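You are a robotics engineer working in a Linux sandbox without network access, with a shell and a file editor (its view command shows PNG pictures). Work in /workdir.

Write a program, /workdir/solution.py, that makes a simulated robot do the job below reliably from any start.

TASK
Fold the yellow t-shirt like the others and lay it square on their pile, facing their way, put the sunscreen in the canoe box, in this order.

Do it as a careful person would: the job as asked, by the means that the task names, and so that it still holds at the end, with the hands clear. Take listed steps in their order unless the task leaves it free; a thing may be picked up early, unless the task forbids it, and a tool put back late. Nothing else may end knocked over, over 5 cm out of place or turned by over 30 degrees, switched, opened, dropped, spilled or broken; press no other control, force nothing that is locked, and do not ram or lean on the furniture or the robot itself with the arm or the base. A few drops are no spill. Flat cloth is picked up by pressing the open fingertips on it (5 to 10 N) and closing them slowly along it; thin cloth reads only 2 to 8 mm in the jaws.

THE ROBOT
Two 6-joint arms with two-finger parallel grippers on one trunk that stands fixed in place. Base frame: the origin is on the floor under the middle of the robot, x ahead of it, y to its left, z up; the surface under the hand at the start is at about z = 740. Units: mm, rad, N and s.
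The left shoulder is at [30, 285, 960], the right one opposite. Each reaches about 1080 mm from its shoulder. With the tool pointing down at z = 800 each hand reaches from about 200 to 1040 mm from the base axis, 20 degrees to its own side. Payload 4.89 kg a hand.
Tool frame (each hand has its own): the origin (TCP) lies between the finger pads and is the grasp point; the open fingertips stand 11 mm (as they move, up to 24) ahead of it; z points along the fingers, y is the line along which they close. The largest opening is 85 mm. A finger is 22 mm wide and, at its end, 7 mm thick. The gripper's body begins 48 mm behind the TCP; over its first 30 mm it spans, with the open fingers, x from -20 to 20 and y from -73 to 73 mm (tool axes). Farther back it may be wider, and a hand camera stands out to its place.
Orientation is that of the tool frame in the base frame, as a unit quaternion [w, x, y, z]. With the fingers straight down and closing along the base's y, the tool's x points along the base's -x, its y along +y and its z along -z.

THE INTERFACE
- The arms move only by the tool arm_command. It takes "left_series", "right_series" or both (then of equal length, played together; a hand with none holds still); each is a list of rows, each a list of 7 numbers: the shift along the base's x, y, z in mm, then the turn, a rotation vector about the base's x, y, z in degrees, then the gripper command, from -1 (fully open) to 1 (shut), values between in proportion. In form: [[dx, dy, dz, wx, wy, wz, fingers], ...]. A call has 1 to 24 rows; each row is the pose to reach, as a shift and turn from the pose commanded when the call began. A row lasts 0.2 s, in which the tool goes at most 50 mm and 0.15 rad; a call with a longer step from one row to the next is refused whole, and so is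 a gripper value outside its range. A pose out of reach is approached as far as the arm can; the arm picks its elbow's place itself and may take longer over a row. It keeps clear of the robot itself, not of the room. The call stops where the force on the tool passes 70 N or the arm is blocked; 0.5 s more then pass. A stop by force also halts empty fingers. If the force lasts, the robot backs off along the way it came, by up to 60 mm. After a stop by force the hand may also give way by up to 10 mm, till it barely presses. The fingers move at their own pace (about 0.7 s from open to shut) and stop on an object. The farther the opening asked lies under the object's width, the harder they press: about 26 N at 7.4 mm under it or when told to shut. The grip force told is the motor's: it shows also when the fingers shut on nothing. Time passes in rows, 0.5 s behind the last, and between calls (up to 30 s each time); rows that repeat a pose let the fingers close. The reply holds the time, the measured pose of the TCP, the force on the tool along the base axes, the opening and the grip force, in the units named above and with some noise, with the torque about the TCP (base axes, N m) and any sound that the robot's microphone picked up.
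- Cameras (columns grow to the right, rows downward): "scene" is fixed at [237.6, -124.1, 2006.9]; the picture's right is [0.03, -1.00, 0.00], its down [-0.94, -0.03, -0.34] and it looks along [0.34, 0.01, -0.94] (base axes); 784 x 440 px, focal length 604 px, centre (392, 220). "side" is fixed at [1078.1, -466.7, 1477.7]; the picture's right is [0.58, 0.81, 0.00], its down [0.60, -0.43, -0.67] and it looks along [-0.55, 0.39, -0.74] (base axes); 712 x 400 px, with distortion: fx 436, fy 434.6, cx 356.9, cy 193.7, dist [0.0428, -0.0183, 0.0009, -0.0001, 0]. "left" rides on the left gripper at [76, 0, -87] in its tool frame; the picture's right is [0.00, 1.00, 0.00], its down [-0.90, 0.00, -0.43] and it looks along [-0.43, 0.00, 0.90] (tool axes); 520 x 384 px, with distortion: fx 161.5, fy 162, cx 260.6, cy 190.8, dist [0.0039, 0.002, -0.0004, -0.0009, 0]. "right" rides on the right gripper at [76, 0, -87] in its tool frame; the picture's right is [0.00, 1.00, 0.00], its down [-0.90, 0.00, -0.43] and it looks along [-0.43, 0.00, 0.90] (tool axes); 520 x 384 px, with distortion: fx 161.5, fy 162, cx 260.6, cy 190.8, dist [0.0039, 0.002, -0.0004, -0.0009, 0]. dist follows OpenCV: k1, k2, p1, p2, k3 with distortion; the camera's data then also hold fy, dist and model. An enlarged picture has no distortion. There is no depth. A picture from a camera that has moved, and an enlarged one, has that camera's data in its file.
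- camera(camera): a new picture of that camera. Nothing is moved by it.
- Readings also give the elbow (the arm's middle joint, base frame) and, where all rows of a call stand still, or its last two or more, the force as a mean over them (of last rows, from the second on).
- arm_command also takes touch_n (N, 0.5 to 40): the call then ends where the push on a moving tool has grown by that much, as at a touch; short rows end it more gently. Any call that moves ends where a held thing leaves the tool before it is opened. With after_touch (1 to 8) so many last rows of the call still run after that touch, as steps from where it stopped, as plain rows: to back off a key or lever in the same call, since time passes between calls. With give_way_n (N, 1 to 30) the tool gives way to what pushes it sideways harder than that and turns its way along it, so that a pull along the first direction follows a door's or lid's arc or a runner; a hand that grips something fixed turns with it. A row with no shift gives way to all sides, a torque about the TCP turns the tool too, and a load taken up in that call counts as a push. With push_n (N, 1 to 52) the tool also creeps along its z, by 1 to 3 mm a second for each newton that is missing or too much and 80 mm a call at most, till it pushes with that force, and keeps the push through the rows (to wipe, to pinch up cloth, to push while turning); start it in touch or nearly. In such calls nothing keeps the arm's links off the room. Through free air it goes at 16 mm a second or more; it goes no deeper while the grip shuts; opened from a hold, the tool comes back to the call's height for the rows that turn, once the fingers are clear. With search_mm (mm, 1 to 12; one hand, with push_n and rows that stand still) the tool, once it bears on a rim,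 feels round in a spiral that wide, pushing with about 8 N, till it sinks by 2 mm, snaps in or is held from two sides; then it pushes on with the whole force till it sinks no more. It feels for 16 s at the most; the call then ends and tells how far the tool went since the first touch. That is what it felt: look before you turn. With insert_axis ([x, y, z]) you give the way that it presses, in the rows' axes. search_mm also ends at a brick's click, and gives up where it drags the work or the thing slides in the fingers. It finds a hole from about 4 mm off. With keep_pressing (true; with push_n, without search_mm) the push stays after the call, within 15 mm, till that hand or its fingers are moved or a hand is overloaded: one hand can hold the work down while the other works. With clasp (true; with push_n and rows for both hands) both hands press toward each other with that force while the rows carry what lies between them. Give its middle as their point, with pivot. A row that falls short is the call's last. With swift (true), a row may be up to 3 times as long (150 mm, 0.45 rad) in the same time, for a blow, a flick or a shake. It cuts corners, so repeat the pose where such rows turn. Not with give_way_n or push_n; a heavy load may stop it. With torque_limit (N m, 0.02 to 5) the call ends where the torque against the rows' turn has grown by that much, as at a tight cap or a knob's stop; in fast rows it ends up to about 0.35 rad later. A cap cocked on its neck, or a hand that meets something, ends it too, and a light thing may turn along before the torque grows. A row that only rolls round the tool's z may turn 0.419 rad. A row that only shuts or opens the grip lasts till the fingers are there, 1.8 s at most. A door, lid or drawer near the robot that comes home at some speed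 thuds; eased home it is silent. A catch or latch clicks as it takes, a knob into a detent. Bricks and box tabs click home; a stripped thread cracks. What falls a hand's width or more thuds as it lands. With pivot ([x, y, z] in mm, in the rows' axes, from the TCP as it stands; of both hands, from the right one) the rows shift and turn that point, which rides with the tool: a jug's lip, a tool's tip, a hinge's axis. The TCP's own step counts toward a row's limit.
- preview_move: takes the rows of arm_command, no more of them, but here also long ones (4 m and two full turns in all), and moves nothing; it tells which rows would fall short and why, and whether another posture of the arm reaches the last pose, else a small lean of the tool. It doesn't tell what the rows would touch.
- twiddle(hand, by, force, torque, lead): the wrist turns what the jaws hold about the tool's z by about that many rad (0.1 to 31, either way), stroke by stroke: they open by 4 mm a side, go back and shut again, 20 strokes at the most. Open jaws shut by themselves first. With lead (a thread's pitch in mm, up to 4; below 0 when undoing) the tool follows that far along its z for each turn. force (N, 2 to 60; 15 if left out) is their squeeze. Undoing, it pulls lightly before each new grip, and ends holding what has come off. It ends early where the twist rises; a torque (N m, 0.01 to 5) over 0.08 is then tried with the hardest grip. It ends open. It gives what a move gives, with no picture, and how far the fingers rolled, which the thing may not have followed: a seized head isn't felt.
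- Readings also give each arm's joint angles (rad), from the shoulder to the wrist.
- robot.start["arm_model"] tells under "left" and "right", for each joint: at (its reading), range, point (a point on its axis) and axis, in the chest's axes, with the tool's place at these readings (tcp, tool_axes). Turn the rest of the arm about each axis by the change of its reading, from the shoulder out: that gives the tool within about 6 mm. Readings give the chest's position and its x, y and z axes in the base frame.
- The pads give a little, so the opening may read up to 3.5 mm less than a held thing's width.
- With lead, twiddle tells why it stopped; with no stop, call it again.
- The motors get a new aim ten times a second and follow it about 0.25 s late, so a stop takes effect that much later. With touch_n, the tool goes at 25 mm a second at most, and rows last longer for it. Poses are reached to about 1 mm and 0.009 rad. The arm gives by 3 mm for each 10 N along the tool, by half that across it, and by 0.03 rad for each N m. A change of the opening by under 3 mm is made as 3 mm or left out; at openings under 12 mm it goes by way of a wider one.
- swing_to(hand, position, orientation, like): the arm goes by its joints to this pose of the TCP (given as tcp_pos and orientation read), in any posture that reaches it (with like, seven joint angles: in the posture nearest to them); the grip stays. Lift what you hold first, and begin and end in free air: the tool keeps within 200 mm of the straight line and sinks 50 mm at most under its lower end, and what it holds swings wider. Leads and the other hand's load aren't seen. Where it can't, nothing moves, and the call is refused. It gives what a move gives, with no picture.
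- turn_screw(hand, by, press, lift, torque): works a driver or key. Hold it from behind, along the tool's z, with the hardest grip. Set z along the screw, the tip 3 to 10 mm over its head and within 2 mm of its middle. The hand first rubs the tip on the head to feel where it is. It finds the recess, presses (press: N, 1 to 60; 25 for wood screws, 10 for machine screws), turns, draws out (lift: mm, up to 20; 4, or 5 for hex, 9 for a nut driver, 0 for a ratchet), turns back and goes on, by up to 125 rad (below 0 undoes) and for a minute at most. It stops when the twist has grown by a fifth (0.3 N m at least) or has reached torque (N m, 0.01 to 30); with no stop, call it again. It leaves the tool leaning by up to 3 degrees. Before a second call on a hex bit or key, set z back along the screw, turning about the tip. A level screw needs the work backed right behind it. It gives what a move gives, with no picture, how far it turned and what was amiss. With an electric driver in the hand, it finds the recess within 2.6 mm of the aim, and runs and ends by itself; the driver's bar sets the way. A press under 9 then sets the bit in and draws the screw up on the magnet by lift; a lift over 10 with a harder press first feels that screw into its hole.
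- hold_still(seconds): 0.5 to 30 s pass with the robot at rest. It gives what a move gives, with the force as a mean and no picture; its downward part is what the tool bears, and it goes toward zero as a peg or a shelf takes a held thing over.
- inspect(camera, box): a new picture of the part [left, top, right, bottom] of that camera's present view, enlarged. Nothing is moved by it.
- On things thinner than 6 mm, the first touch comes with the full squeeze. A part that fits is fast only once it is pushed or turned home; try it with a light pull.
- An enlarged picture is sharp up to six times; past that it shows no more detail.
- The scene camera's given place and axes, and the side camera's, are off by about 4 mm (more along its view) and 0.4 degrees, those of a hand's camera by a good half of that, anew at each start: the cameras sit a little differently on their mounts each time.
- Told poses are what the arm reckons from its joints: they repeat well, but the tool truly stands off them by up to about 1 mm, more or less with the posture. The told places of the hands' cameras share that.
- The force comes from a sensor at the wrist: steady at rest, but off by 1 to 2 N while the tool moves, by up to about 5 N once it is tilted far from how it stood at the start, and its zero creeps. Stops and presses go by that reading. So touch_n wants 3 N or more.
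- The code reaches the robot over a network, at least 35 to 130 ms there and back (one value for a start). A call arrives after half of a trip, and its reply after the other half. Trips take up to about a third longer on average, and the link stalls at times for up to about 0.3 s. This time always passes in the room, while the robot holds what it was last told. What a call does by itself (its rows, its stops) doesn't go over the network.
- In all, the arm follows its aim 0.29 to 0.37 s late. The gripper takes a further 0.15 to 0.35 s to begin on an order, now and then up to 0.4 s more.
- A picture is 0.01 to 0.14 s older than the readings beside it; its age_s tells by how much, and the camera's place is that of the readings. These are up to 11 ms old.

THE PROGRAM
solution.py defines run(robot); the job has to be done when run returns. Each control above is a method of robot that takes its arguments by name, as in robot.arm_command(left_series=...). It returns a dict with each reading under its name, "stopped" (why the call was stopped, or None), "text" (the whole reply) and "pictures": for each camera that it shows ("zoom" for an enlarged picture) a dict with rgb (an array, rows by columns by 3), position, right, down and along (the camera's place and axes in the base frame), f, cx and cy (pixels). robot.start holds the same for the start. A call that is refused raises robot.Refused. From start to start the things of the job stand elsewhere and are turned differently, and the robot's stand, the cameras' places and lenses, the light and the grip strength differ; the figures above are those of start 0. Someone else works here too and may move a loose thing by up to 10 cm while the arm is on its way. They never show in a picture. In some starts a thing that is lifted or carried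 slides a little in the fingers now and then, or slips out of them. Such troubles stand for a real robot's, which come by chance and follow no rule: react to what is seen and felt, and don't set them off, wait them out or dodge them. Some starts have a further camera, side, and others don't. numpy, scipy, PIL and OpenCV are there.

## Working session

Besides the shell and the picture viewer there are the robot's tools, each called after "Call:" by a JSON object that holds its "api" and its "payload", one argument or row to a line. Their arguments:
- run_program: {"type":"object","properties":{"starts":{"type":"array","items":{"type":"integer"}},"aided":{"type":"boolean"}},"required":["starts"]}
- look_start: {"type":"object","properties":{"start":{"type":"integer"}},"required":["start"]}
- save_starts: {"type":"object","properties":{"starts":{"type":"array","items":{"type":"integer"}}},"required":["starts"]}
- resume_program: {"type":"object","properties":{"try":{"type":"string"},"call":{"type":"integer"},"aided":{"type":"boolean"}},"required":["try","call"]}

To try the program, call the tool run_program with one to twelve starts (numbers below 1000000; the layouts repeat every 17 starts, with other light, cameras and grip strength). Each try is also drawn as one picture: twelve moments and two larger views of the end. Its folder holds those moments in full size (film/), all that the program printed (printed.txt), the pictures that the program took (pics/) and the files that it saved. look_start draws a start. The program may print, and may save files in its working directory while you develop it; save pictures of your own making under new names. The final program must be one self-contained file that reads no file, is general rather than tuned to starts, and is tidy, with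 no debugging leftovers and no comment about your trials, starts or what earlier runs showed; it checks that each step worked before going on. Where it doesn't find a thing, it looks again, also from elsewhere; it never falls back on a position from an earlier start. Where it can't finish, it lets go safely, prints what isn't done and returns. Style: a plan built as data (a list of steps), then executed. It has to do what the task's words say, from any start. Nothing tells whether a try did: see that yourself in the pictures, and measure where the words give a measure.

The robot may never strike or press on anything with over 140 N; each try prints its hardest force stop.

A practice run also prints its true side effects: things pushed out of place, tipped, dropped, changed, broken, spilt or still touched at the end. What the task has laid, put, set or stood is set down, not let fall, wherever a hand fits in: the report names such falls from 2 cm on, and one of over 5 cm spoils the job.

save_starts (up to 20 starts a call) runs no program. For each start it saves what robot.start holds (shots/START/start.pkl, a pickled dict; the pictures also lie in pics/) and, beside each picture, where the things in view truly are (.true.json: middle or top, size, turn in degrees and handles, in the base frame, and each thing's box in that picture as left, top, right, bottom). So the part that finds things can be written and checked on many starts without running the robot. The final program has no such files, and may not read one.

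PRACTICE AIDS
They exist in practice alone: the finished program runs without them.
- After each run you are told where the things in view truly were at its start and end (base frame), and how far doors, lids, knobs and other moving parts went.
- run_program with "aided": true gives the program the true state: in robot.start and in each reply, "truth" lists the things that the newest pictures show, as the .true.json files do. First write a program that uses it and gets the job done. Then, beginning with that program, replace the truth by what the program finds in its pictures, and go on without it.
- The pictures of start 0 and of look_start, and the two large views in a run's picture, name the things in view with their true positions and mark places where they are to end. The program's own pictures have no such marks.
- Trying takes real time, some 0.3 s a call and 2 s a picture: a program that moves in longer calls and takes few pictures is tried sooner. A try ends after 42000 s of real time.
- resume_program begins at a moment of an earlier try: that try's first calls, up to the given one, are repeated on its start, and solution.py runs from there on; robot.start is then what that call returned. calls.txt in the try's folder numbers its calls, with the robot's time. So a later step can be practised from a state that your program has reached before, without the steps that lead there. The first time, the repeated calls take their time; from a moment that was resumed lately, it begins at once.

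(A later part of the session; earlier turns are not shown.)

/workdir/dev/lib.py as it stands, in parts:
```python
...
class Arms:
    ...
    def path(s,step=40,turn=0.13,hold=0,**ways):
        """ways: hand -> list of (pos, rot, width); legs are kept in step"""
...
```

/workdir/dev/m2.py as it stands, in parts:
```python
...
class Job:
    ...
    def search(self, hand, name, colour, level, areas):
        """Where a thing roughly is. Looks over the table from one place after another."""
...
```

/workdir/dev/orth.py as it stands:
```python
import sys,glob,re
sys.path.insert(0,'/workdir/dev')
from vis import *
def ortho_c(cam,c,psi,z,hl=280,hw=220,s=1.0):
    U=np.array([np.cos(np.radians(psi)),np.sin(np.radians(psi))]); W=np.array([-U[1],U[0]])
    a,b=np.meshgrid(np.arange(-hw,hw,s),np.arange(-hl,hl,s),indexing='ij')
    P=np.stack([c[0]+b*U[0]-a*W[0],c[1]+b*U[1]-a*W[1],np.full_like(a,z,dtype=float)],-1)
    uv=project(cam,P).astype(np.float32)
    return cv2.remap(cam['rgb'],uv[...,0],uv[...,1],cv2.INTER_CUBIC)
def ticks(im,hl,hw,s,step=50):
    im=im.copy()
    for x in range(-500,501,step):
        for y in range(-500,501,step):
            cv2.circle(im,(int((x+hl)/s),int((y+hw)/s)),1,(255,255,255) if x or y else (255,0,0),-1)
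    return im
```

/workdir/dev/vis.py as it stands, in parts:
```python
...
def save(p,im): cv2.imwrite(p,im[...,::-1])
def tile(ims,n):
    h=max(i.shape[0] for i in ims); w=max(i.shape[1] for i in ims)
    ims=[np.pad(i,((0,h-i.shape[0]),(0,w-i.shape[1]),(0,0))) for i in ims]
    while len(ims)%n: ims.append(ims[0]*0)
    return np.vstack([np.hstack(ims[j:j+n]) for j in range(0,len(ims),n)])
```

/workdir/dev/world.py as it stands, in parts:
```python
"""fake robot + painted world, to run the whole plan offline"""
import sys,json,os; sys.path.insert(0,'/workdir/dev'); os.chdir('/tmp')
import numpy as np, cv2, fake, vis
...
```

Call:
{"api": "run_program", "payload": {
  "starts": [119,120,122,125,126,127,128,129,130,132,133,135],
  "aided": true
}}

```text
start 119: the program ran to its end; ended at 187 s after 94 calls; force stops 0; side effects: none; picture: runs/015_start119/film.png
truly, at the start (base frame, mm): yellow t-shirt middle [712.0, 75.0, 742.0], its own corners (two of the hem, then the upper outer ends) [[932.0, -106.0, 742.0], [954.0, 226.0, 742.0], [614.0, 335.0, 743.0], [581.0, -169.0, 743.0]], the middle of its top edge [509.0, 89.0, 742.0], 100% lying open; sunscreen middle [809.0, -384.0, 789.0], turned 96.0 degrees; camp box top [642.0, -328.0, 744.0], turned 67.0 degrees; canoe box middle [642.0, -328.0, 767.0], turned 67.0 degrees; folded yellow t-shirt middle [720.0, 508.0, 771.0], turned 103.0 degrees; folded yellow t-shirt middle [721.0, 499.0, 750.0], turned 100.0 degrees
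truly, at the end (base frame, mm): yellow t-shirt middle [725.0, 506.0, 795.0], its own corners (two of the hem, then the upper outer ends) [[641.0, 458.0, 793.0], [642.0, 525.0, 795.0], [690.0, 454.0, 806.0], [746.0, 427.0, 794.0]], the middle of its top edge [612.0, 482.0, 783.0], 27% lying open; sunscreen middle [639.0, -328.0, 793.0], turned 95.0 degrees; camp box top [642.0, -328.0, 744.0], turned 67.0 degrees; canoe box middle [642.0, -328.0, 767.0], turned 67.0 degrees; folded yellow t-shirt middle [720.0, 508.0, 771.0], turned 103.0 degrees; folded yellow t-shirt middle [721.0, 499.0, 750.0], turned 100.0 degrees
The shirt lies folded on the pile, and the sunscreen is in the canoe box.

start 120: the program ran to its end; ended at 185 s after 93 calls; force stops 0; side effects: none; picture: runs/015_start120/film.png
truly, at the start (base frame, mm): yellow t-shirt middle [757.0, 36.0, 742.0], its own corners (two of the hem, then the upper outer ends) [[993.0, -125.0, 742.0], [984.0, 208.0, 742.0], [636.0, 285.0, 743.0], [649.0, -219.0, 743.0]], the middle of its top edge [554.0, 31.0, 742.0], 100% lying open; sunscreen middle [861.0, -320.0, 789.0], turned 175.0 degrees; camp box top [640.0, -336.0, 744.0], turned 116.0 degrees; canoe box middle [640.0, -336.0, 767.0], turned 116.0 degrees
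truly, at the end (base frame, mm): yellow t-shirt middle [821.0, 480.0, 796.0], its own corners (two of the hem, then the upper outer ends) [[738.0, 429.0, 791.0], [747.0, 487.0, 787.0], [793.0, 420.0, 816.0], [831.0, 412.0, 794.0]], the middle of its top edge [717.0, 458.0, 778.0], 25% lying open; sunscreen middle [637.0, -337.0, 793.0], turned 175.0 degrees; camp box top [640.0, -336.0, 744.0], turned 116.0 degrees; canoe box middle [640.0, -336.0, 767.0], turned 116.0 degrees; folded yellow t-shirt middle [840.0, 487.0, 771.0], turned 99.0 degrees; folded yellow t-shirt middle [830.0, 476.0, 750.0], turned 96.0 degrees
The shirt lies folded on the pile, and the sunscreen is in the canoe box.

start 122: the program ran to its end; ended at 187 s after 95 calls; force stops 0; side effects: none; picture: runs/015_start122/film.png
truly, at the start (base frame, mm): yellow t-shirt middle [680.0, 74.0, 742.0], its own corners (two of the hem, then the upper outer ends) [[928.0, -66.0, 742.0], [892.0, 265.0, 742.0], [539.0, 313.0, 743.0], [593.0, -189.0, 743.0]], the middle of its top edge [478.0, 52.0, 742.0], 100% lying open; sunscreen middle [845.0, -298.0, 789.0], turned -3.0 degrees; camp box top [583.0, -265.0, 744.0], turned 168.0 degrees; canoe box middle [583.0, -265.0, 767.0], turned 168.0 degrees
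truly, at the end (base frame, mm): yellow t-shirt middle [664.0, 507.0, 794.0], its own corners (two of the hem, then the upper outer ends) [[593.0, 450.0, 790.0], [600.0, 516.0, 788.0], [619.0, 455.0, 806.0], [676.0, 410.0, 782.0]], the middle of its top edge [550.0, 480.0, 773.0], 28% lying open; sunscreen middle [584.0, -264.0, 793.0], turned -3.0 degrees; camp box top [583.0, -265.0, 744.0], turned 168.0 degrees; canoe box middle [583.0, -265.0, 767.0], turned 168.0 degrees; folded yellow t-shirt middle [666.0, 520.0, 771.0], turned 98.0 degrees; folded yellow t-shirt middle [666.0, 511.0, 750.0], turned 95.0 degrees
The shirt lies folded on the pile, and the sunscreen is in the canoe box.

start 125: the program ran to its end; ended at 191 s after 94 calls; force stops 0; side effects: none; picture: runs/015_start125/film.png
truly, at the start (base frame, mm): yellow t-shirt middle [782.0, 145.0, 742.0], its own corners (two of the hem, then the upper outer ends) [[1013.0, -22.0, 742.0], [1013.0, 311.0, 742.0], [667.0, 397.0, 743.0], [667.0, -107.0, 743.0]], the middle of its top edge [579.0, 145.0, 742.0], 100% lying open; sunscreen middle [866.0, -50.0, 789.0], turned -96.0 degrees; camp box top [793.0, -311.0, 744.0], turned 137.0 degrees; canoe box middle [793.0, -311.0, 767.0], turned 137.0 degrees; folded yellow t-shirt middle [846.0, 557.0, 771.0], turned 72.0 degrees; folded yellow t-shirt middle [848.0, 552.0, 750.0], turned 70.0 degrees
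truly, at the end (base frame, mm): yellow t-shirt middle [843.0, 551.0, 794.0], its own corners (two of the hem, then the upper outer ends) [[757.0, 554.0, 790.0], [781.0, 595.0, 788.0], [778.0, 527.0, 805.0], [807.0, 477.0, 794.0]], the middle of its top edge [738.0, 580.0, 770.0], 26% lying open; sunscreen middle [795.0, -311.0, 793.0], turned -95.0 degrees; camp box top [793.0, -311.0, 744.0], turned 137.0 degrees; canoe box middle [793.0, -311.0, 767.0], turned 137.0 degrees; folded yellow t-shirt middle [855.0, 554.0, 771.0], turned 73.0 degrees; folded yellow t-shirt middle [849.0, 551.0, 750.0], turned 70.0 degrees
The shirt lies folded on the pile, and the sunscreen is in the canoe box.

start 126: the program ran to its end; ended at 183 s after 94 calls; force stops 0; side effects: none; picture: runs/015_start126/film.png
truly, at the start (base frame, mm): yellow t-shirt middle [711.0, 76.0, 742.0], its own corners (two of the hem, then the upper outer ends) [[942.0, -91.0, 742.0], [943.0, 242.0, 742.0], [597.0, 328.0, 743.0], [596.0, -176.0, 743.0]], the middle of its top edge [508.0, 76.0, 742.0], 100% lying open; sunscreen middle [862.0, -310.0, 789.0], turned 86.0 degrees; camp box top [722.0, -338.0, 744.0], turned 57.0 degrees; canoe box middle [722.0, -338.0, 767.0], turned 57.0 degrees
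truly, at the end (base frame, mm): yellow t-shirt middle [755.0, 481.0, 794.0], its own corners (two of the hem, then the upper outer ends) [[665.0, 454.0, 791.0], [676.0, 518.0, 788.0], [710.0, 444.0, 808.0], [750.0, 393.0, 798.0]], the middle of its top edge [638.0, 482.0, 783.0], 27% lying open; sunscreen middle [717.0, -335.0, 793.0], turned 85.0 degrees; camp box top [722.0, -338.0, 744.0], turned 57.0 degrees; canoe box middle [722.0, -338.0, 767.0], turned 57.0 degrees; folded yellow t-shirt middle [749.0, 482.0, 771.0], turned 89.0 degrees; folded yellow t-shirt middle [751.0, 480.0, 750.0], turned 87.0 degrees
The shirt lies folded on the pile, and the sunscreen is in the canoe box.

start 127: the program ran to its end; ended at 205 s after 105 calls; force stops 0; side effects: none; picture: runs/015_start127/film.png
truly, at the start (base frame, mm): yellow t-shirt middle [659.0, 127.0, 742.0], its own corners (two of the hem, then the upper outer ends) [[887.0, -45.0, 742.0], [894.0, 288.0, 742.0], [550.0, 382.0, 743.0], [539.0, -123.0, 743.0]], the middle of its top edge [456.0, 132.0, 742.0], 100% lying open; sunscreen middle [814.0, -218.0, 789.0], turned -75.0 degrees; camp box top [642.0, -264.0, 744.0], turned 53.0 degrees; canoe box middle [642.0, -264.0, 767.0], turned 53.0 degrees; folded yellow t-shirt middle [775.0, 550.0, 771.0], turned 96.0 degrees; folded yellow t-shirt middle [775.0, 543.0, 750.0], turned 93.0 degrees
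truly, at the end (base frame, mm): yellow t-shirt middle [780.0, 549.0, 794.0], its own corners (two of the hem, then the upper outer ends) [[693.0, 510.0, 790.0], [703.0, 563.0, 787.0], [729.0, 502.0, 806.0], [773.0, 481.0, 791.0]], the middle of its top edge [662.0, 534.0, 782.0], 27% lying open; sunscreen middle [643.0, -263.0, 793.0], turned -75.0 degrees; camp box top [642.0, -264.0, 744.0], turned 53.0 degrees; canoe box middle [642.0, -264.0, 767.0], turned 53.0 degrees; folded yellow t-shirt middle [775.0, 550.0, 771.0], turned 96.0 degrees; folded yellow t-shirt middle [775.0, 543.0, 750.0], turned 93.0 degrees
The shirt lies folded on the pile, and the sunscreen is in the canoe box.

start 128: the program ran to its end; ended at 188 s after 94 calls; force stops 0; side effects: none; picture: runs/015_start128/film.png
truly, at the start (base frame, mm): yellow t-shirt middle [782.0, 145.0, 742.0], its own corners (two of the hem, then the upper outer ends) [[1013.0, -22.0, 742.0], [1013.0, 311.0, 742.0], [667.0, 397.0, 743.0], [667.0, -107.0, 743.0]], the middle of its top edge [579.0, 145.0, 742.0], 100% lying open; sunscreen middle [878.0, -295.0, 789.0], turned 168.0 degrees; camp box top [702.0, -264.0, 744.0], turned 80.0 degrees; canoe box middle [702.0, -264.0, 767.0], turned 80.0 degrees
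truly, at the end (base frame, mm): yellow t-shirt middle [762.0, 529.0, 795.0], its own corners (two of the hem, then the upper outer ends) [[674.0, 511.0, 790.0], [698.0, 565.0, 788.0], [710.0, 494.0, 812.0], [727.0, 476.0, 790.0]], the middle of its top edge [653.0, 555.0, 770.0], 26% lying open; sunscreen middle [700.0, -262.0, 793.0], turned 168.0 degrees; camp box top [702.0, -264.0, 744.0], turned 80.0 degrees; canoe box middle [702.0, -264.0, 767.0], turned 80.0 degrees; folded yellow t-shirt middle [777.0, 536.0, 771.0], turned 78.0 degrees; folded yellow t-shirt middle [763.0, 536.0, 750.0], turned 73.0 degrees
The shirt lies folded on the pile, and the sunscreen is in the canoe box.

start 129: the program ran to its end; ended at 182 s after 94 calls; force stops 0; side effects: none; picture: runs/015_start129/film.png
truly, at the start (base frame, mm): yellow t-shirt middle [701.0, 140.0, 742.0], its own corners (two of the hem, then the upper outer ends) [[927.0, -34.0, 742.0], [938.0, 299.0, 742.0], [595.0, 396.0, 743.0], [578.0, -108.0, 743.0]], the middle of its top edge [498.0, 147.0, 742.0], 100% lying open; sunscreen middle [830.0, -222.0, 789.0], turned 8.0 degrees; camp box top [686.0, -182.0, 744.0], turned 99.0 degrees; canoe box middle [686.0, -182.0, 767.0], turned 99.0 degrees
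truly, at the end (base frame, mm): yellow t-shirt middle [708.0, 581.0, 795.0], its own corners (two of the hem, then the upper outer ends) [[610.0, 595.0, 792.0], [638.0, 645.0, 789.0], [648.0, 562.0, 803.0], [722.0, 508.0, 792.0]], the middle of its top edge [602.0, 627.0, 782.0], 26% lying open; sunscreen middle [688.0, -182.0, 793.0], turned 8.0 degrees; camp box top [686.0, -182.0, 744.0], turned 99.0 degrees; canoe box middle [686.0, -182.0, 767.0], turned 99.0 degrees; folded yellow t-shirt middle [708.0, 589.0, 771.0], turned 62.0 degrees; folded yellow t-shirt middle [710.0, 581.0, 750.0], turned 60.0 degrees
The shirt lies folded on the pile, and the sunscreen is in the canoe box.

start 130: the program ran to its end; ended at 191 s after 104 calls; force stops 0; side effects: none; picture: runs/015_start130/film.png
truly, at the start (base frame, mm): yellow t-shirt middle [682.0, 145.0, 742.0], its own corners (two of the hem, then the upper outer ends) [[913.0, -22.0, 742.0], [913.0, 311.0, 742.0], [567.0, 397.0, 743.0], [567.0, -107.0, 743.0]], the middle of its top edge [479.0, 145.0, 742.0], 100% lying open; sunscreen middle [885.0, -176.0, 789.0], turned 127.0 degrees; camp box top [643.0, -234.0, 744.0], turned 78.0 degrees; canoe box middle [643.0, -234.0, 767.0], turned 78.0 degrees; folded yellow t-shirt middle [769.0, 512.0, 771.0], turned 84.0 degrees
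truly, at the end (base frame, mm): yellow t-shirt middle [780.0, 501.0, 794.0], its own corners (two of the hem, then the upper outer ends) [[701.0, 474.0, 799.0], [715.0, 537.0, 789.0], [721.0, 469.0, 807.0], [735.0, 423.0, 791.0]], the middle of its top edge [665.0, 512.0, 769.0], 28% lying open; sunscreen middle [643.0, -234.0, 793.0], turned 126.0 degrees; camp box top [643.0, -234.0, 744.0], turned 78.0 degrees; canoe box middle [643.0, -234.0, 767.0], turned 78.0 degrees; folded yellow t-shirt middle [787.0, 518.0, 771.0], turned 82.0 degrees; folded yellow t-shirt middle [775.0, 516.0, 750.0], turned 81.0 degrees
The shirt lies folded on the pile, and the sunscreen is in the canoe box.

start 132: the program ran to its end; ended at 193 s after 95 calls; force stops 0; side effects: none; picture: runs/015_start132/film.png
truly, at the start (base frame, mm): yellow t-shirt middle [721.0, 121.0, 742.0], its own corners (two of the hem, then the upper outer ends) [[961.0, -33.0, 742.0], [943.0, 299.0, 742.0], [593.0, 367.0, 743.0], [620.0, -137.0, 743.0]], the middle of its top edge [518.0, 110.0, 742.0], 100% lying open; sunscreen middle [915.0, -194.0, 789.0], turned 93.0 degrees; camp box top [713.0, -243.0, 744.0], turned 86.0 degrees; canoe box middle [713.0, -243.0, 767.0], turned 86.0 degrees
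truly, at the end (base frame, mm): yellow t-shirt middle [759.0, 541.0, 794.0], its own corners (two of the hem, then the upper outer ends) [[666.0, 517.0, 790.0], [692.0, 584.0, 787.0], [709.0, 507.0, 807.0], [722.0, 461.0, 799.0]], the middle of its top edge [660.0, 580.0, 778.0], 26% lying open; sunscreen middle [714.0, -241.0, 793.0], turned 94.0 degrees; camp box top [713.0, -243.0, 744.0], turned 86.0 degrees; canoe box middle [713.0, -243.0, 767.0], turned 86.0 degrees; folded yellow t-shirt middle [775.0, 541.0, 771.0], turned 86.0 degrees; folded yellow t-shirt middle [777.0, 542.0, 750.0], turned 83.0 degrees
The shirt lies folded on the pile, and the sunscreen is in the canoe box.

start 133: the program ran to its end; ended at 217 s after 106 calls; force stops 0; side effects: none; picture: runs/015_start133/film.png
truly, at the start (base frame, mm): yellow t-shirt middle [621.0, 131.0, 742.0], its own corners (two of the hem, then the upper outer ends) [[853.0, -35.0, 742.0], [852.0, 298.0, 742.0], [505.0, 383.0, 743.0], [507.0, -122.0, 743.0]], the middle of its top edge [418.0, 130.0, 742.0], 100% lying open; sunscreen middle [790.0, -114.0, 789.0], turned 151.0 degrees; camp box top [562.0, -265.0, 744.0], turned 116.0 degrees; canoe box middle [562.0, -265.0, 767.0], turned 116.0 degrees; folded yellow t-shirt middle [751.0, 578.0, 771.0], turned 63.0 degrees; folded yellow t-shirt middle [753.0, 569.0, 750.0], turned 61.0 degrees
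truly, at the end (base frame, mm): yellow t-shirt middle [748.0, 571.0, 794.0], its own corners (two of the hem, then the upper outer ends) [[656.0, 586.0, 792.0], [699.0, 625.0, 788.0], [682.0, 551.0, 810.0], [769.0, 526.0, 793.0]], the middle of its top edge [641.0, 637.0, 776.0], 28% lying open; sunscreen middle [562.0, -263.0, 793.0], turned 144.0 degrees; camp box top [562.0, -265.0, 744.0], turned 116.0 degrees; canoe box middle [562.0, -265.0, 767.0], turned 116.0 degrees; folded yellow t-shirt middle [752.0, 578.0, 771.0], turned 63.0 degrees; folded yellow t-shirt middle [753.0, 569.0, 750.0], turned 61.0 degrees
The shirt lies folded on the pile, and the sunscreen is in the canoe box.

start 135: the program ran to its end; ended at 226 s after 115 calls; force stops 0; side effects: none; picture: runs/015_start135/film.png
truly, at the start (base frame, mm): yellow t-shirt middle [634.0, 132.0, 742.0], its own corners (two of the hem, then the upper outer ends) [[874.0, -23.0, 742.0], [857.0, 310.0, 742.0], [507.0, 378.0, 743.0], [532.0, -126.0, 743.0]], the middle of its top edge [431.0, 121.0, 742.0], 100% lying open; sunscreen middle [864.0, -102.0, 789.0], turned -129.0 degrees; camp box top [673.0, -278.0, 744.0], turned 109.0 degrees; canoe box middle [673.0, -278.0, 767.0], turned 109.0 degrees; folded yellow t-shirt middle [774.0, 521.0, 771.0], turned 79.0 degrees; folded yellow t-shirt middle [776.0, 522.0, 750.0], turned 77.0 degrees
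truly, at the end (base frame, mm): yellow t-shirt middle [778.0, 512.0, 795.0], its own corners (two of the hem, then the upper outer ends) [[685.0, 488.0, 789.0], [712.0, 558.0, 793.0], [722.0, 470.0, 805.0], [760.0, 426.0, 798.0]], the middle of its top edge [672.0, 528.0, 768.0], 26% lying open; sunscreen middle [675.0, -279.0, 793.0], turned -129.0 degrees; camp box top [673.0, -278.0, 744.0], turned 109.0 degrees; canoe box middle [673.0, -278.0, 767.0], turned 109.0 degrees; folded yellow t-shirt middle [803.0, 518.0, 771.0], turned 81.0 degrees; folded yellow t-shirt middle [776.0, 522.0, 750.0], turned 77.0 degrees
The shirt lies folded on the pile, and the sunscreen is in the canoe box.
```

```bash
cd /workdir; python dev/stage.py 015 fold_in_half all /tmp/a.png; python dev/stage.py 015 line_up all /tmp/b.png; python dev/stage.py 015 lay_on_pile all /tmp/c.png; python dev/stage.py 015 check_pile all /tmp/d.png; for d in runs/015_start*; do echo $d $(grep -E "AGAIN|stack|depth" $d/log.txt | tr '\n' ' '); done | cut -c15-
```

```text
119 depth 60.6 53.6 stack [-7.7, 0.8] 230.3 174.6 -1.1
120 depth 65.3 73.8 stack [-8.4, 2.1] 245.1 171.4 0.8
122 depth 60.0 55.5 stack [-13.7, -4.9] 230.8 182.9 2.8
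125 depth 54.0 53.4 stack [-3.0, -0.1] 228.0 176.0 -0.3
126 depth 53.7 48.0 stack [-2.6, 4.5] 229.0 180.8 -2.2
127 depth 46.3 45.2 AGAIN the fingers did not get hold of the shirt depth 55.3 49.2 stack [-6.9, 5.2] 230.8 181.5 -2.2
128 depth 51.8 59.1 stack [-0.1, -1.4] 236.9 179.1 1.0
129 depth 59.5 48.8 stack [-5.7, -5.3] 225.5 179.3 0.9
130 depth 53.3 58.3 AGAIN the fingers did not get hold of the shirt depth 63.9 56.1 stack [4.5, -0.4] 224.4 190.2 -0.4
132 depth 61.9 58.9 stack [-17.0, 2.6] 243.8 178.9 -6.3
133 depth 53.1 51.2 AGAIN the fingers did not get hold of the shirt depth 54.2 52.2 stack [-13.4, -0.4] 232.5 178.6 -2.5
135 AGAIN the fingers did not get hold of the shirt AGAIN the fingers did not get hold of the shirt depth 45.1 43.4 stack [6.3, -0.1] 244.4 176.0 0.6
```

View /tmp/b.png

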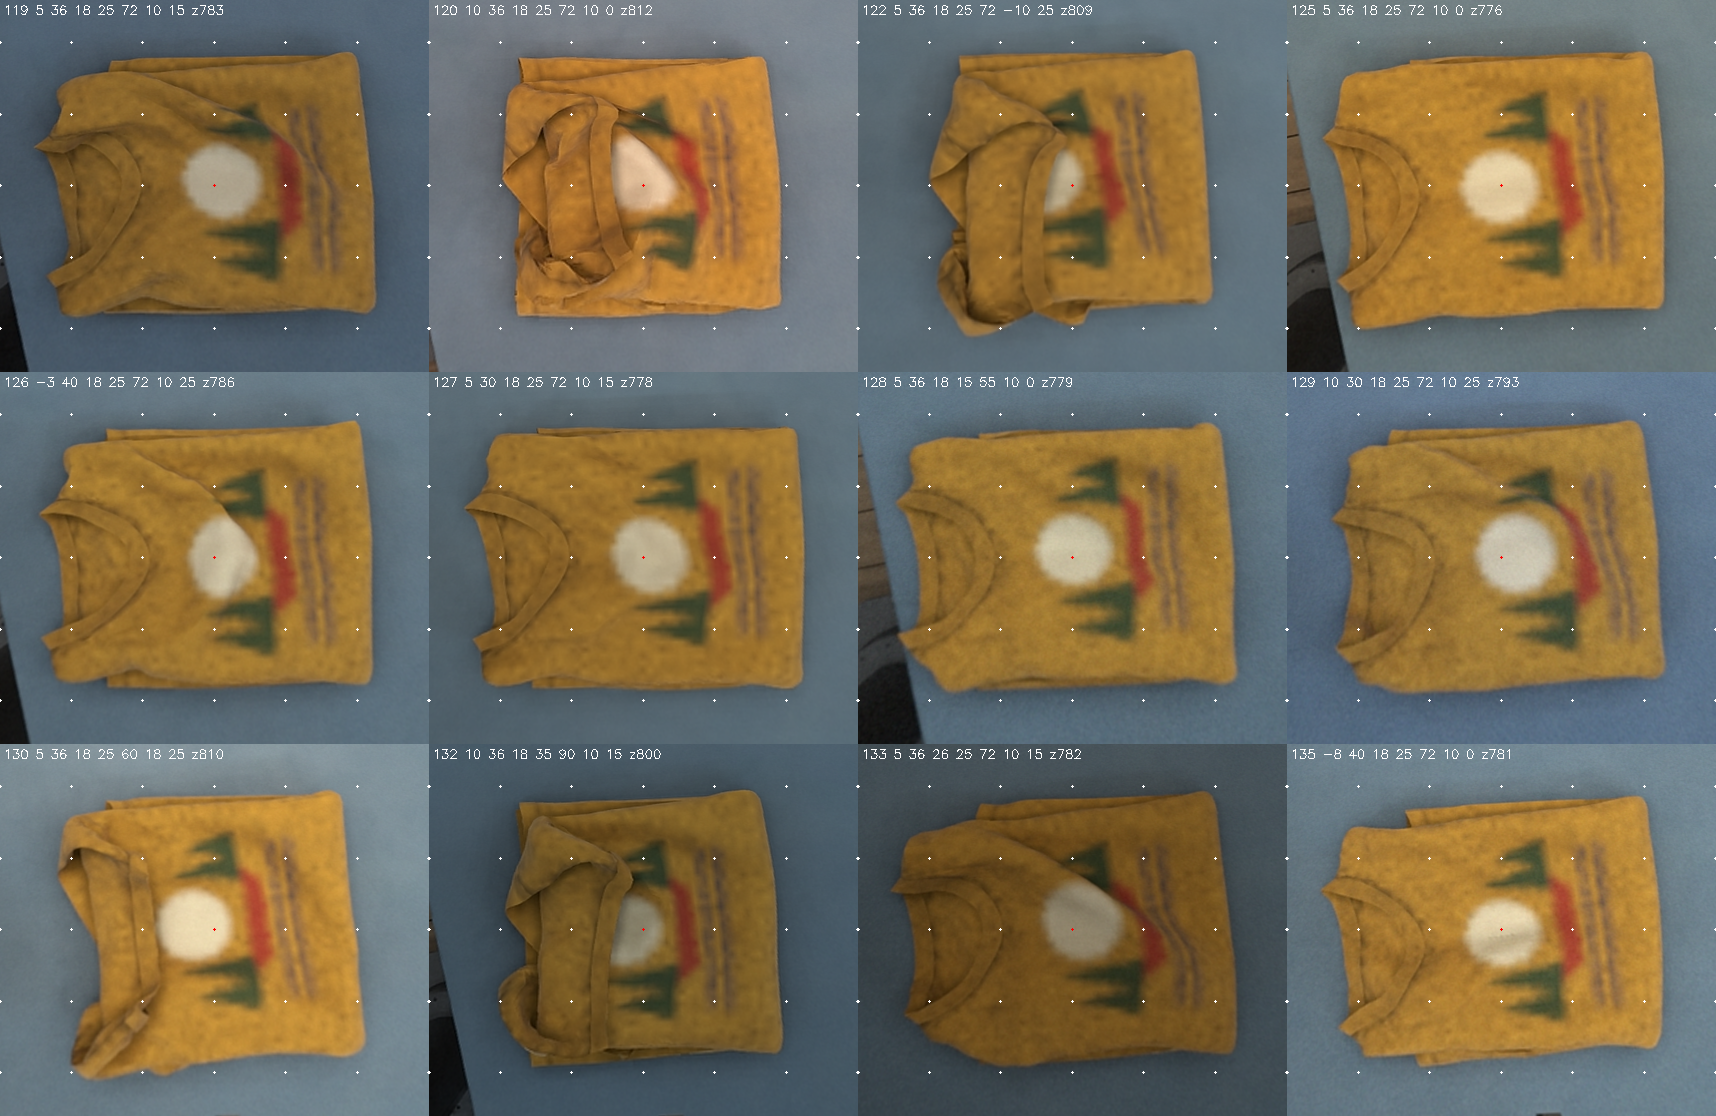

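View /tmp/d.png

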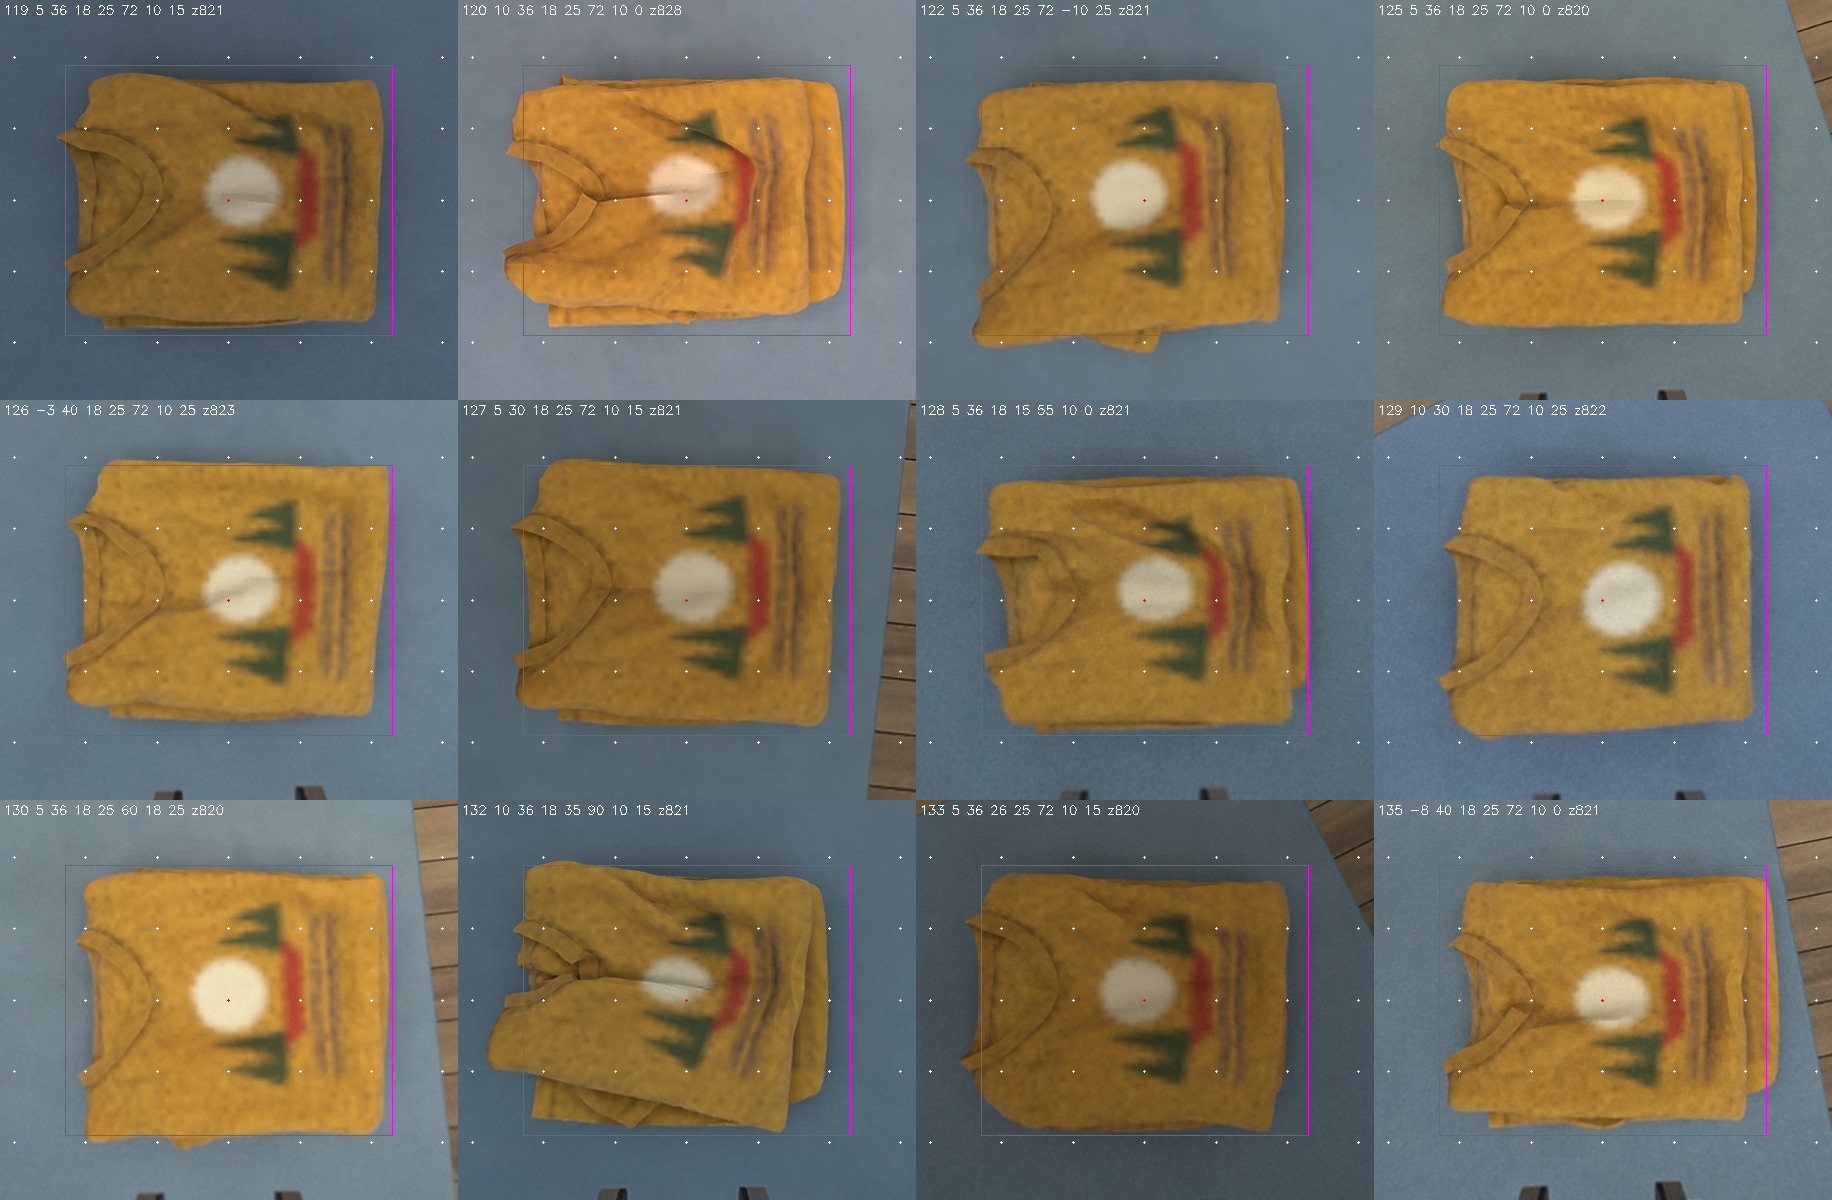

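```bash
cd /workdir; cat > dev/mid.py <<'E'
"""film frames that fall inside a carry of a step: python dev/mid.py RUN step"""
import sys,glob,re
for d in sorted(glob.glob(f'/workdir/runs/{sys.argv[1]}_start*')):
    L=open(d+'/log.txt').read().split('STEP '+sys.argv[2])[1].split('STEP')[0].splitlines()
    T=[(float(re.search(r't=([\d.]+)',l)[1]),l) for l in L if l.startswith('  t=')]
    print(d[-3:],'carry',T[-3][0],T[-2][0],T[-1][0],re.findall(r'w[\d.]+ g\d+',T[-2][1]),[f.split('/')[-1] for f in sorted(glob.glob(d+'/film/*s.png')) if T[-3][0]-.5<=int(re.search(r'_(\d+)s',f[-12:])[1])<=T[-2][0]+.6])
E
python dev/mid.py 015 fold_in_half; python dev/mid.py 015 lay_on_pile; for s in 127 130 133 135; do echo == $s; grep -B5 AGAIN runs/015_start$s/log.txt | grep -E "w[0-9]\.[0-9] " | sed -E "s/\{'push_n': 7\}/P/; s/y-?[0-9]+ //g" | cut -c1-120; done; python -c "
import cv2; a=cv2.imread('/tmp/a.png'); cv2.imwrite('/tmp/a.png',cv2.resize(a,None,fx=.8,fy=.8,interpolation=cv2.INTER_AREA))"
```

```text
119 carry 96.1 103.3 105.9 ['w4.1 g37', 'w2.8 g6'] ['06_102s.png']
120 carry 93.2 98.7 101.1 ['w3.5 g20', 'w2.4 g4'] ['06_99s.png']
122 carry 93.8 100.5 103.2 ['w3.9 g34', 'w2.3 g34'] ['06_99s.png']
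125 carry 91.1 98.3 100.9 ['w4.5 g14', 'w2.4 g13'] ['06_97s.png']
126 carry 94.7 101.8 104.5 ['w3.6 g29', 'w3.2 g8'] ['06_95s.png']
127 carry 117.3 124.3 126.9 ['w3.2 g40', 'w1.9 g10'] ['07_124s.png']
128 carry 94.1 101.2 103.8 ['w6.0 g5', 'w2.8 g5'] ['06_100s.png']
129 carry 91.7 99.0 101.1 ['w4.1 g32', 'w3.2 g8'] ['06_97s.png']
130 carry 100.9 107.6 110.3 ['w6.1 g11', 'w2.9 g8'] []
132 carry 99.2 105.7 108.4 ['w4.0 g11', 'w3.3 g12'] ['06_99s.png']
133 carry 120.4 127.4 130.2 ['w4.0 g24', 'w3.1 g8'] ['07_126s.png']
135 carry 132.3 139.6 142.3 ['w4.4 g20', 'w3.2 g20'] ['07_132s.png']
119 carry 141.6 146.4 149.0 ['w5.6 g25'] ['09_146s.png']
120 carry 140.7 144.9 147.5 ['w4.3 g21'] []
122 carry 137.6 142.4 145.2 ['w6.9 g25'] []
125 carry 142.5 147.0 149.6 ['w4.0 g14'] []
126 carry 138.7 143.7 146.2 ['w7.2 g16'] []
127 carry 162.0 166.7 169.3 ['w6.7 g28'] []
128 carry 143.6 148.2 150.8 ['w4.0 g38'] []
129 carry 138.3 143.2 145.7 ['w5.3 g32'] []
130 carry 147.8 152.5 155.2 ['w10.1 g20'] ['09_148s.png']
132 carry 147.8 153.2 155.7 ['w4.3 g30'] []
133 carry 170.3 175.1 177.6 ['w7.1 g15'] []
135 carry 180.9 185.3 188.0 ['w4.8 g13'] []
== 127
  t=94.6 P  | l (731 304) h3 F[1, 0, 8] w4.5 g12 | r (707 160) h3 F[0, -1, 7] w0.0 g26 
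== 130
  t=83.7 P  | l (722 307) h4 F[2, 0, 8] w5.1 g21 | r (690 164) h5 F[2, -1, 7] w3.2 g3 
== 133
  t=95.2 P  | l (724 292) h4 F[1, -1, 6] w4.0 g24 | r (704 169) h4 F[1, 0, 7] w5.3 g5 
  t=102.9   | r (704 169) h5 F[0, -1, 1] w3.7 g3 
== 135
  t=65.0 P  | l (310 156) h2 F[-1, -2, 7] w3.7 g3 | r (594 16) h1 F[0, -2, 6] w3.2 g7 
  t=85.2 P  | l (317 164) h2 F[-1, -2, 7] w3.7 g20 | r (591 32) h1 F[0, -2, 7] w4.4 g3 
```

View /tmp/a.png

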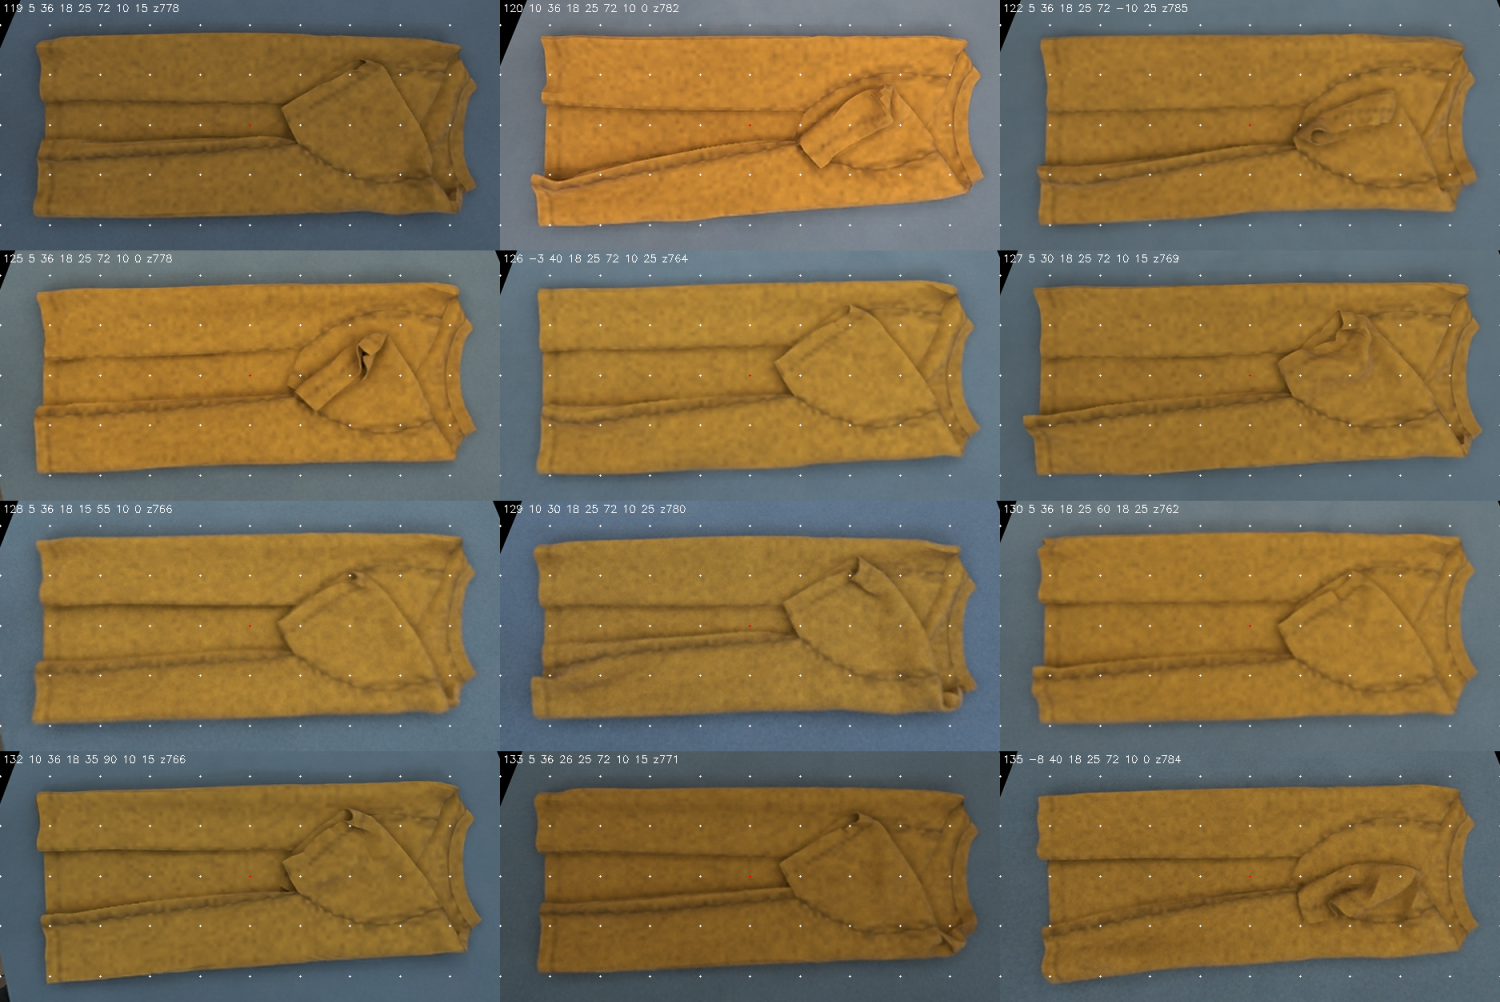

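```bash
cd /workdir; python - <<'E'
import sys,glob
sys.path.insert(0,'/workdir/dev')
from vis import *
ims=[]
for s,f in ((129,'06_97s'),(125,'06_97s'),(122,'06_99s'),(128,'06_100s'),(119,'06_102s'),(133,'07_126s')):
    im=cv2.imread(f'runs/015_start{s}/film/{f}.png')[...,::-1].copy(); print(im.shape); cv2.putText(im,str(s),(5,20),0,.7,(255,255,255),2); ims.append(cv2.resize(im,None,fx=600/im.shape[1],fy=600/im.shape[1],interpolation=cv2.INTER_AREA))
save('/tmp/a.png',tile(ims,3))
E
```

```text
(400, 640, 3)
(400, 640, 3)
(400, 640, 3)
(400, 640, 3)
(400, 640, 3)
(400, 640, 3)
```

View /tmp/a.png

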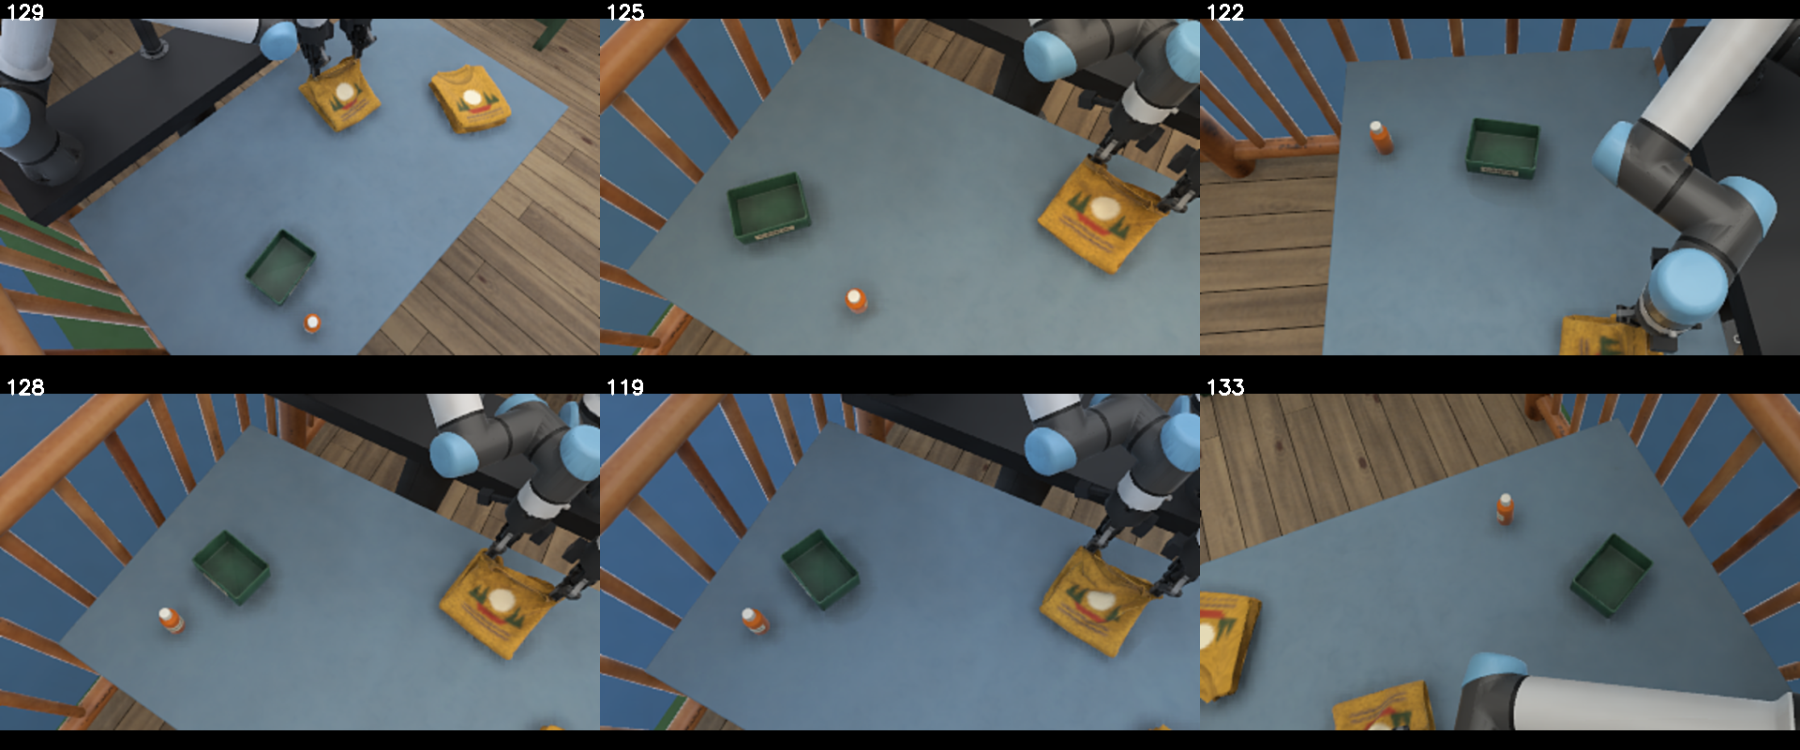

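```bash
cd /workdir; python dev/stage.py 015 fold_side 119,120,122,125,126,127,132,135 /tmp/a.png; python -c "
import cv2; a=cv2.imread('/tmp/a.png'); cv2.imwrite('/tmp/a.png',cv2.resize(a,None,fx=.85,fy=.85,interpolation=cv2.INTER_AREA))"; for d in runs/015_start*; do echo -n "${d: -3} "; sed -n '/STEP fold_side/,/STEP line_up/p' $d/log.txt | grep -E "flap|push_n.*w[0-9]\.|block" | grep -v "y-9[0-9]\|y-10[0-9]" | sed -E "s/.*push_n.*(w[0-9.]+ g[0-9]+).*(w[0-9.]+ g[0-9]+)/\1 \2/; s/block \[.*\]/B/" | tr '\n' ' '; echo; done
```

```text
119   flap 79.3 tip [-115.8, -337.6] length 436.8 w2.4 g36 w3.6 g9    B -11.7 444.1 179.2 
120   flap 61.7 tip [-124.9, -327.5] length 448.0 w3.2 g8 w3.2 g20    B -9.8 453.3 176.3 
122   flap 60.1 tip [-124.7, -326.2] length 438.1 w3.2 g5 w4.4 g5    B -10.5 439.2 177.1 
125   flap 60.8 tip [-120.4, -337.8] length 443.6 w3.2 g8 w3.2 g9    B -10.5 440.9 178.1 
126   flap 75.0 tip [-112.3, -346.3] length 440.9 w3.2 g4 w3.2 g12    B -9.8 443.0 181.6 
127   flap 65.2 tip [-124.7, -342.3] length 452.7 w3.2 g11 w2.6 g40    B -9.8 459.2 180.7   B -10.3 451.9 183.1 
128   flap 60.4 tip [-107.7, -337.8] length 440.7 w3.6 g9 w2.4 g38    B -10.7 444.3 180.4 
129   flap 78.4 tip [-117.3, -337.8] length 435.8 w2.7 g5 w3.2 g32    B -11.3 445.4 173.5 
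130   flap 61.9 tip [-109.6, -336.6] length 439.8 w2.9 g6 w3.2 g9    B -10.9 444.1 183.2   B -10.8 437.2 183.8 
132   flap 71.3 tip [-111.2, -341.5] length 439.9 w2.6 g6 w3.3 g12    B -9.0 439.7 179.0 
133   flap 75.8 tip [-108.7, -329.9] length 438.0 w2.5 g25 w3.1 g25    B -10.7 443.1 175.5   B -10.6 434.2 176.4 
135   flap 61.4 tip [-116.7, -336.9] length 441.5 w3.7 g3 w3.2 g7    flap 50.6 tip [-121.6, -320.9] length 435.6 w3.7 g20 w4.4 g3    flap 47.5 tip [-126.2, -312.2] length 436.4 w3.9 g7 w3.9 g8    B -9.6 438.1 174.1 
```

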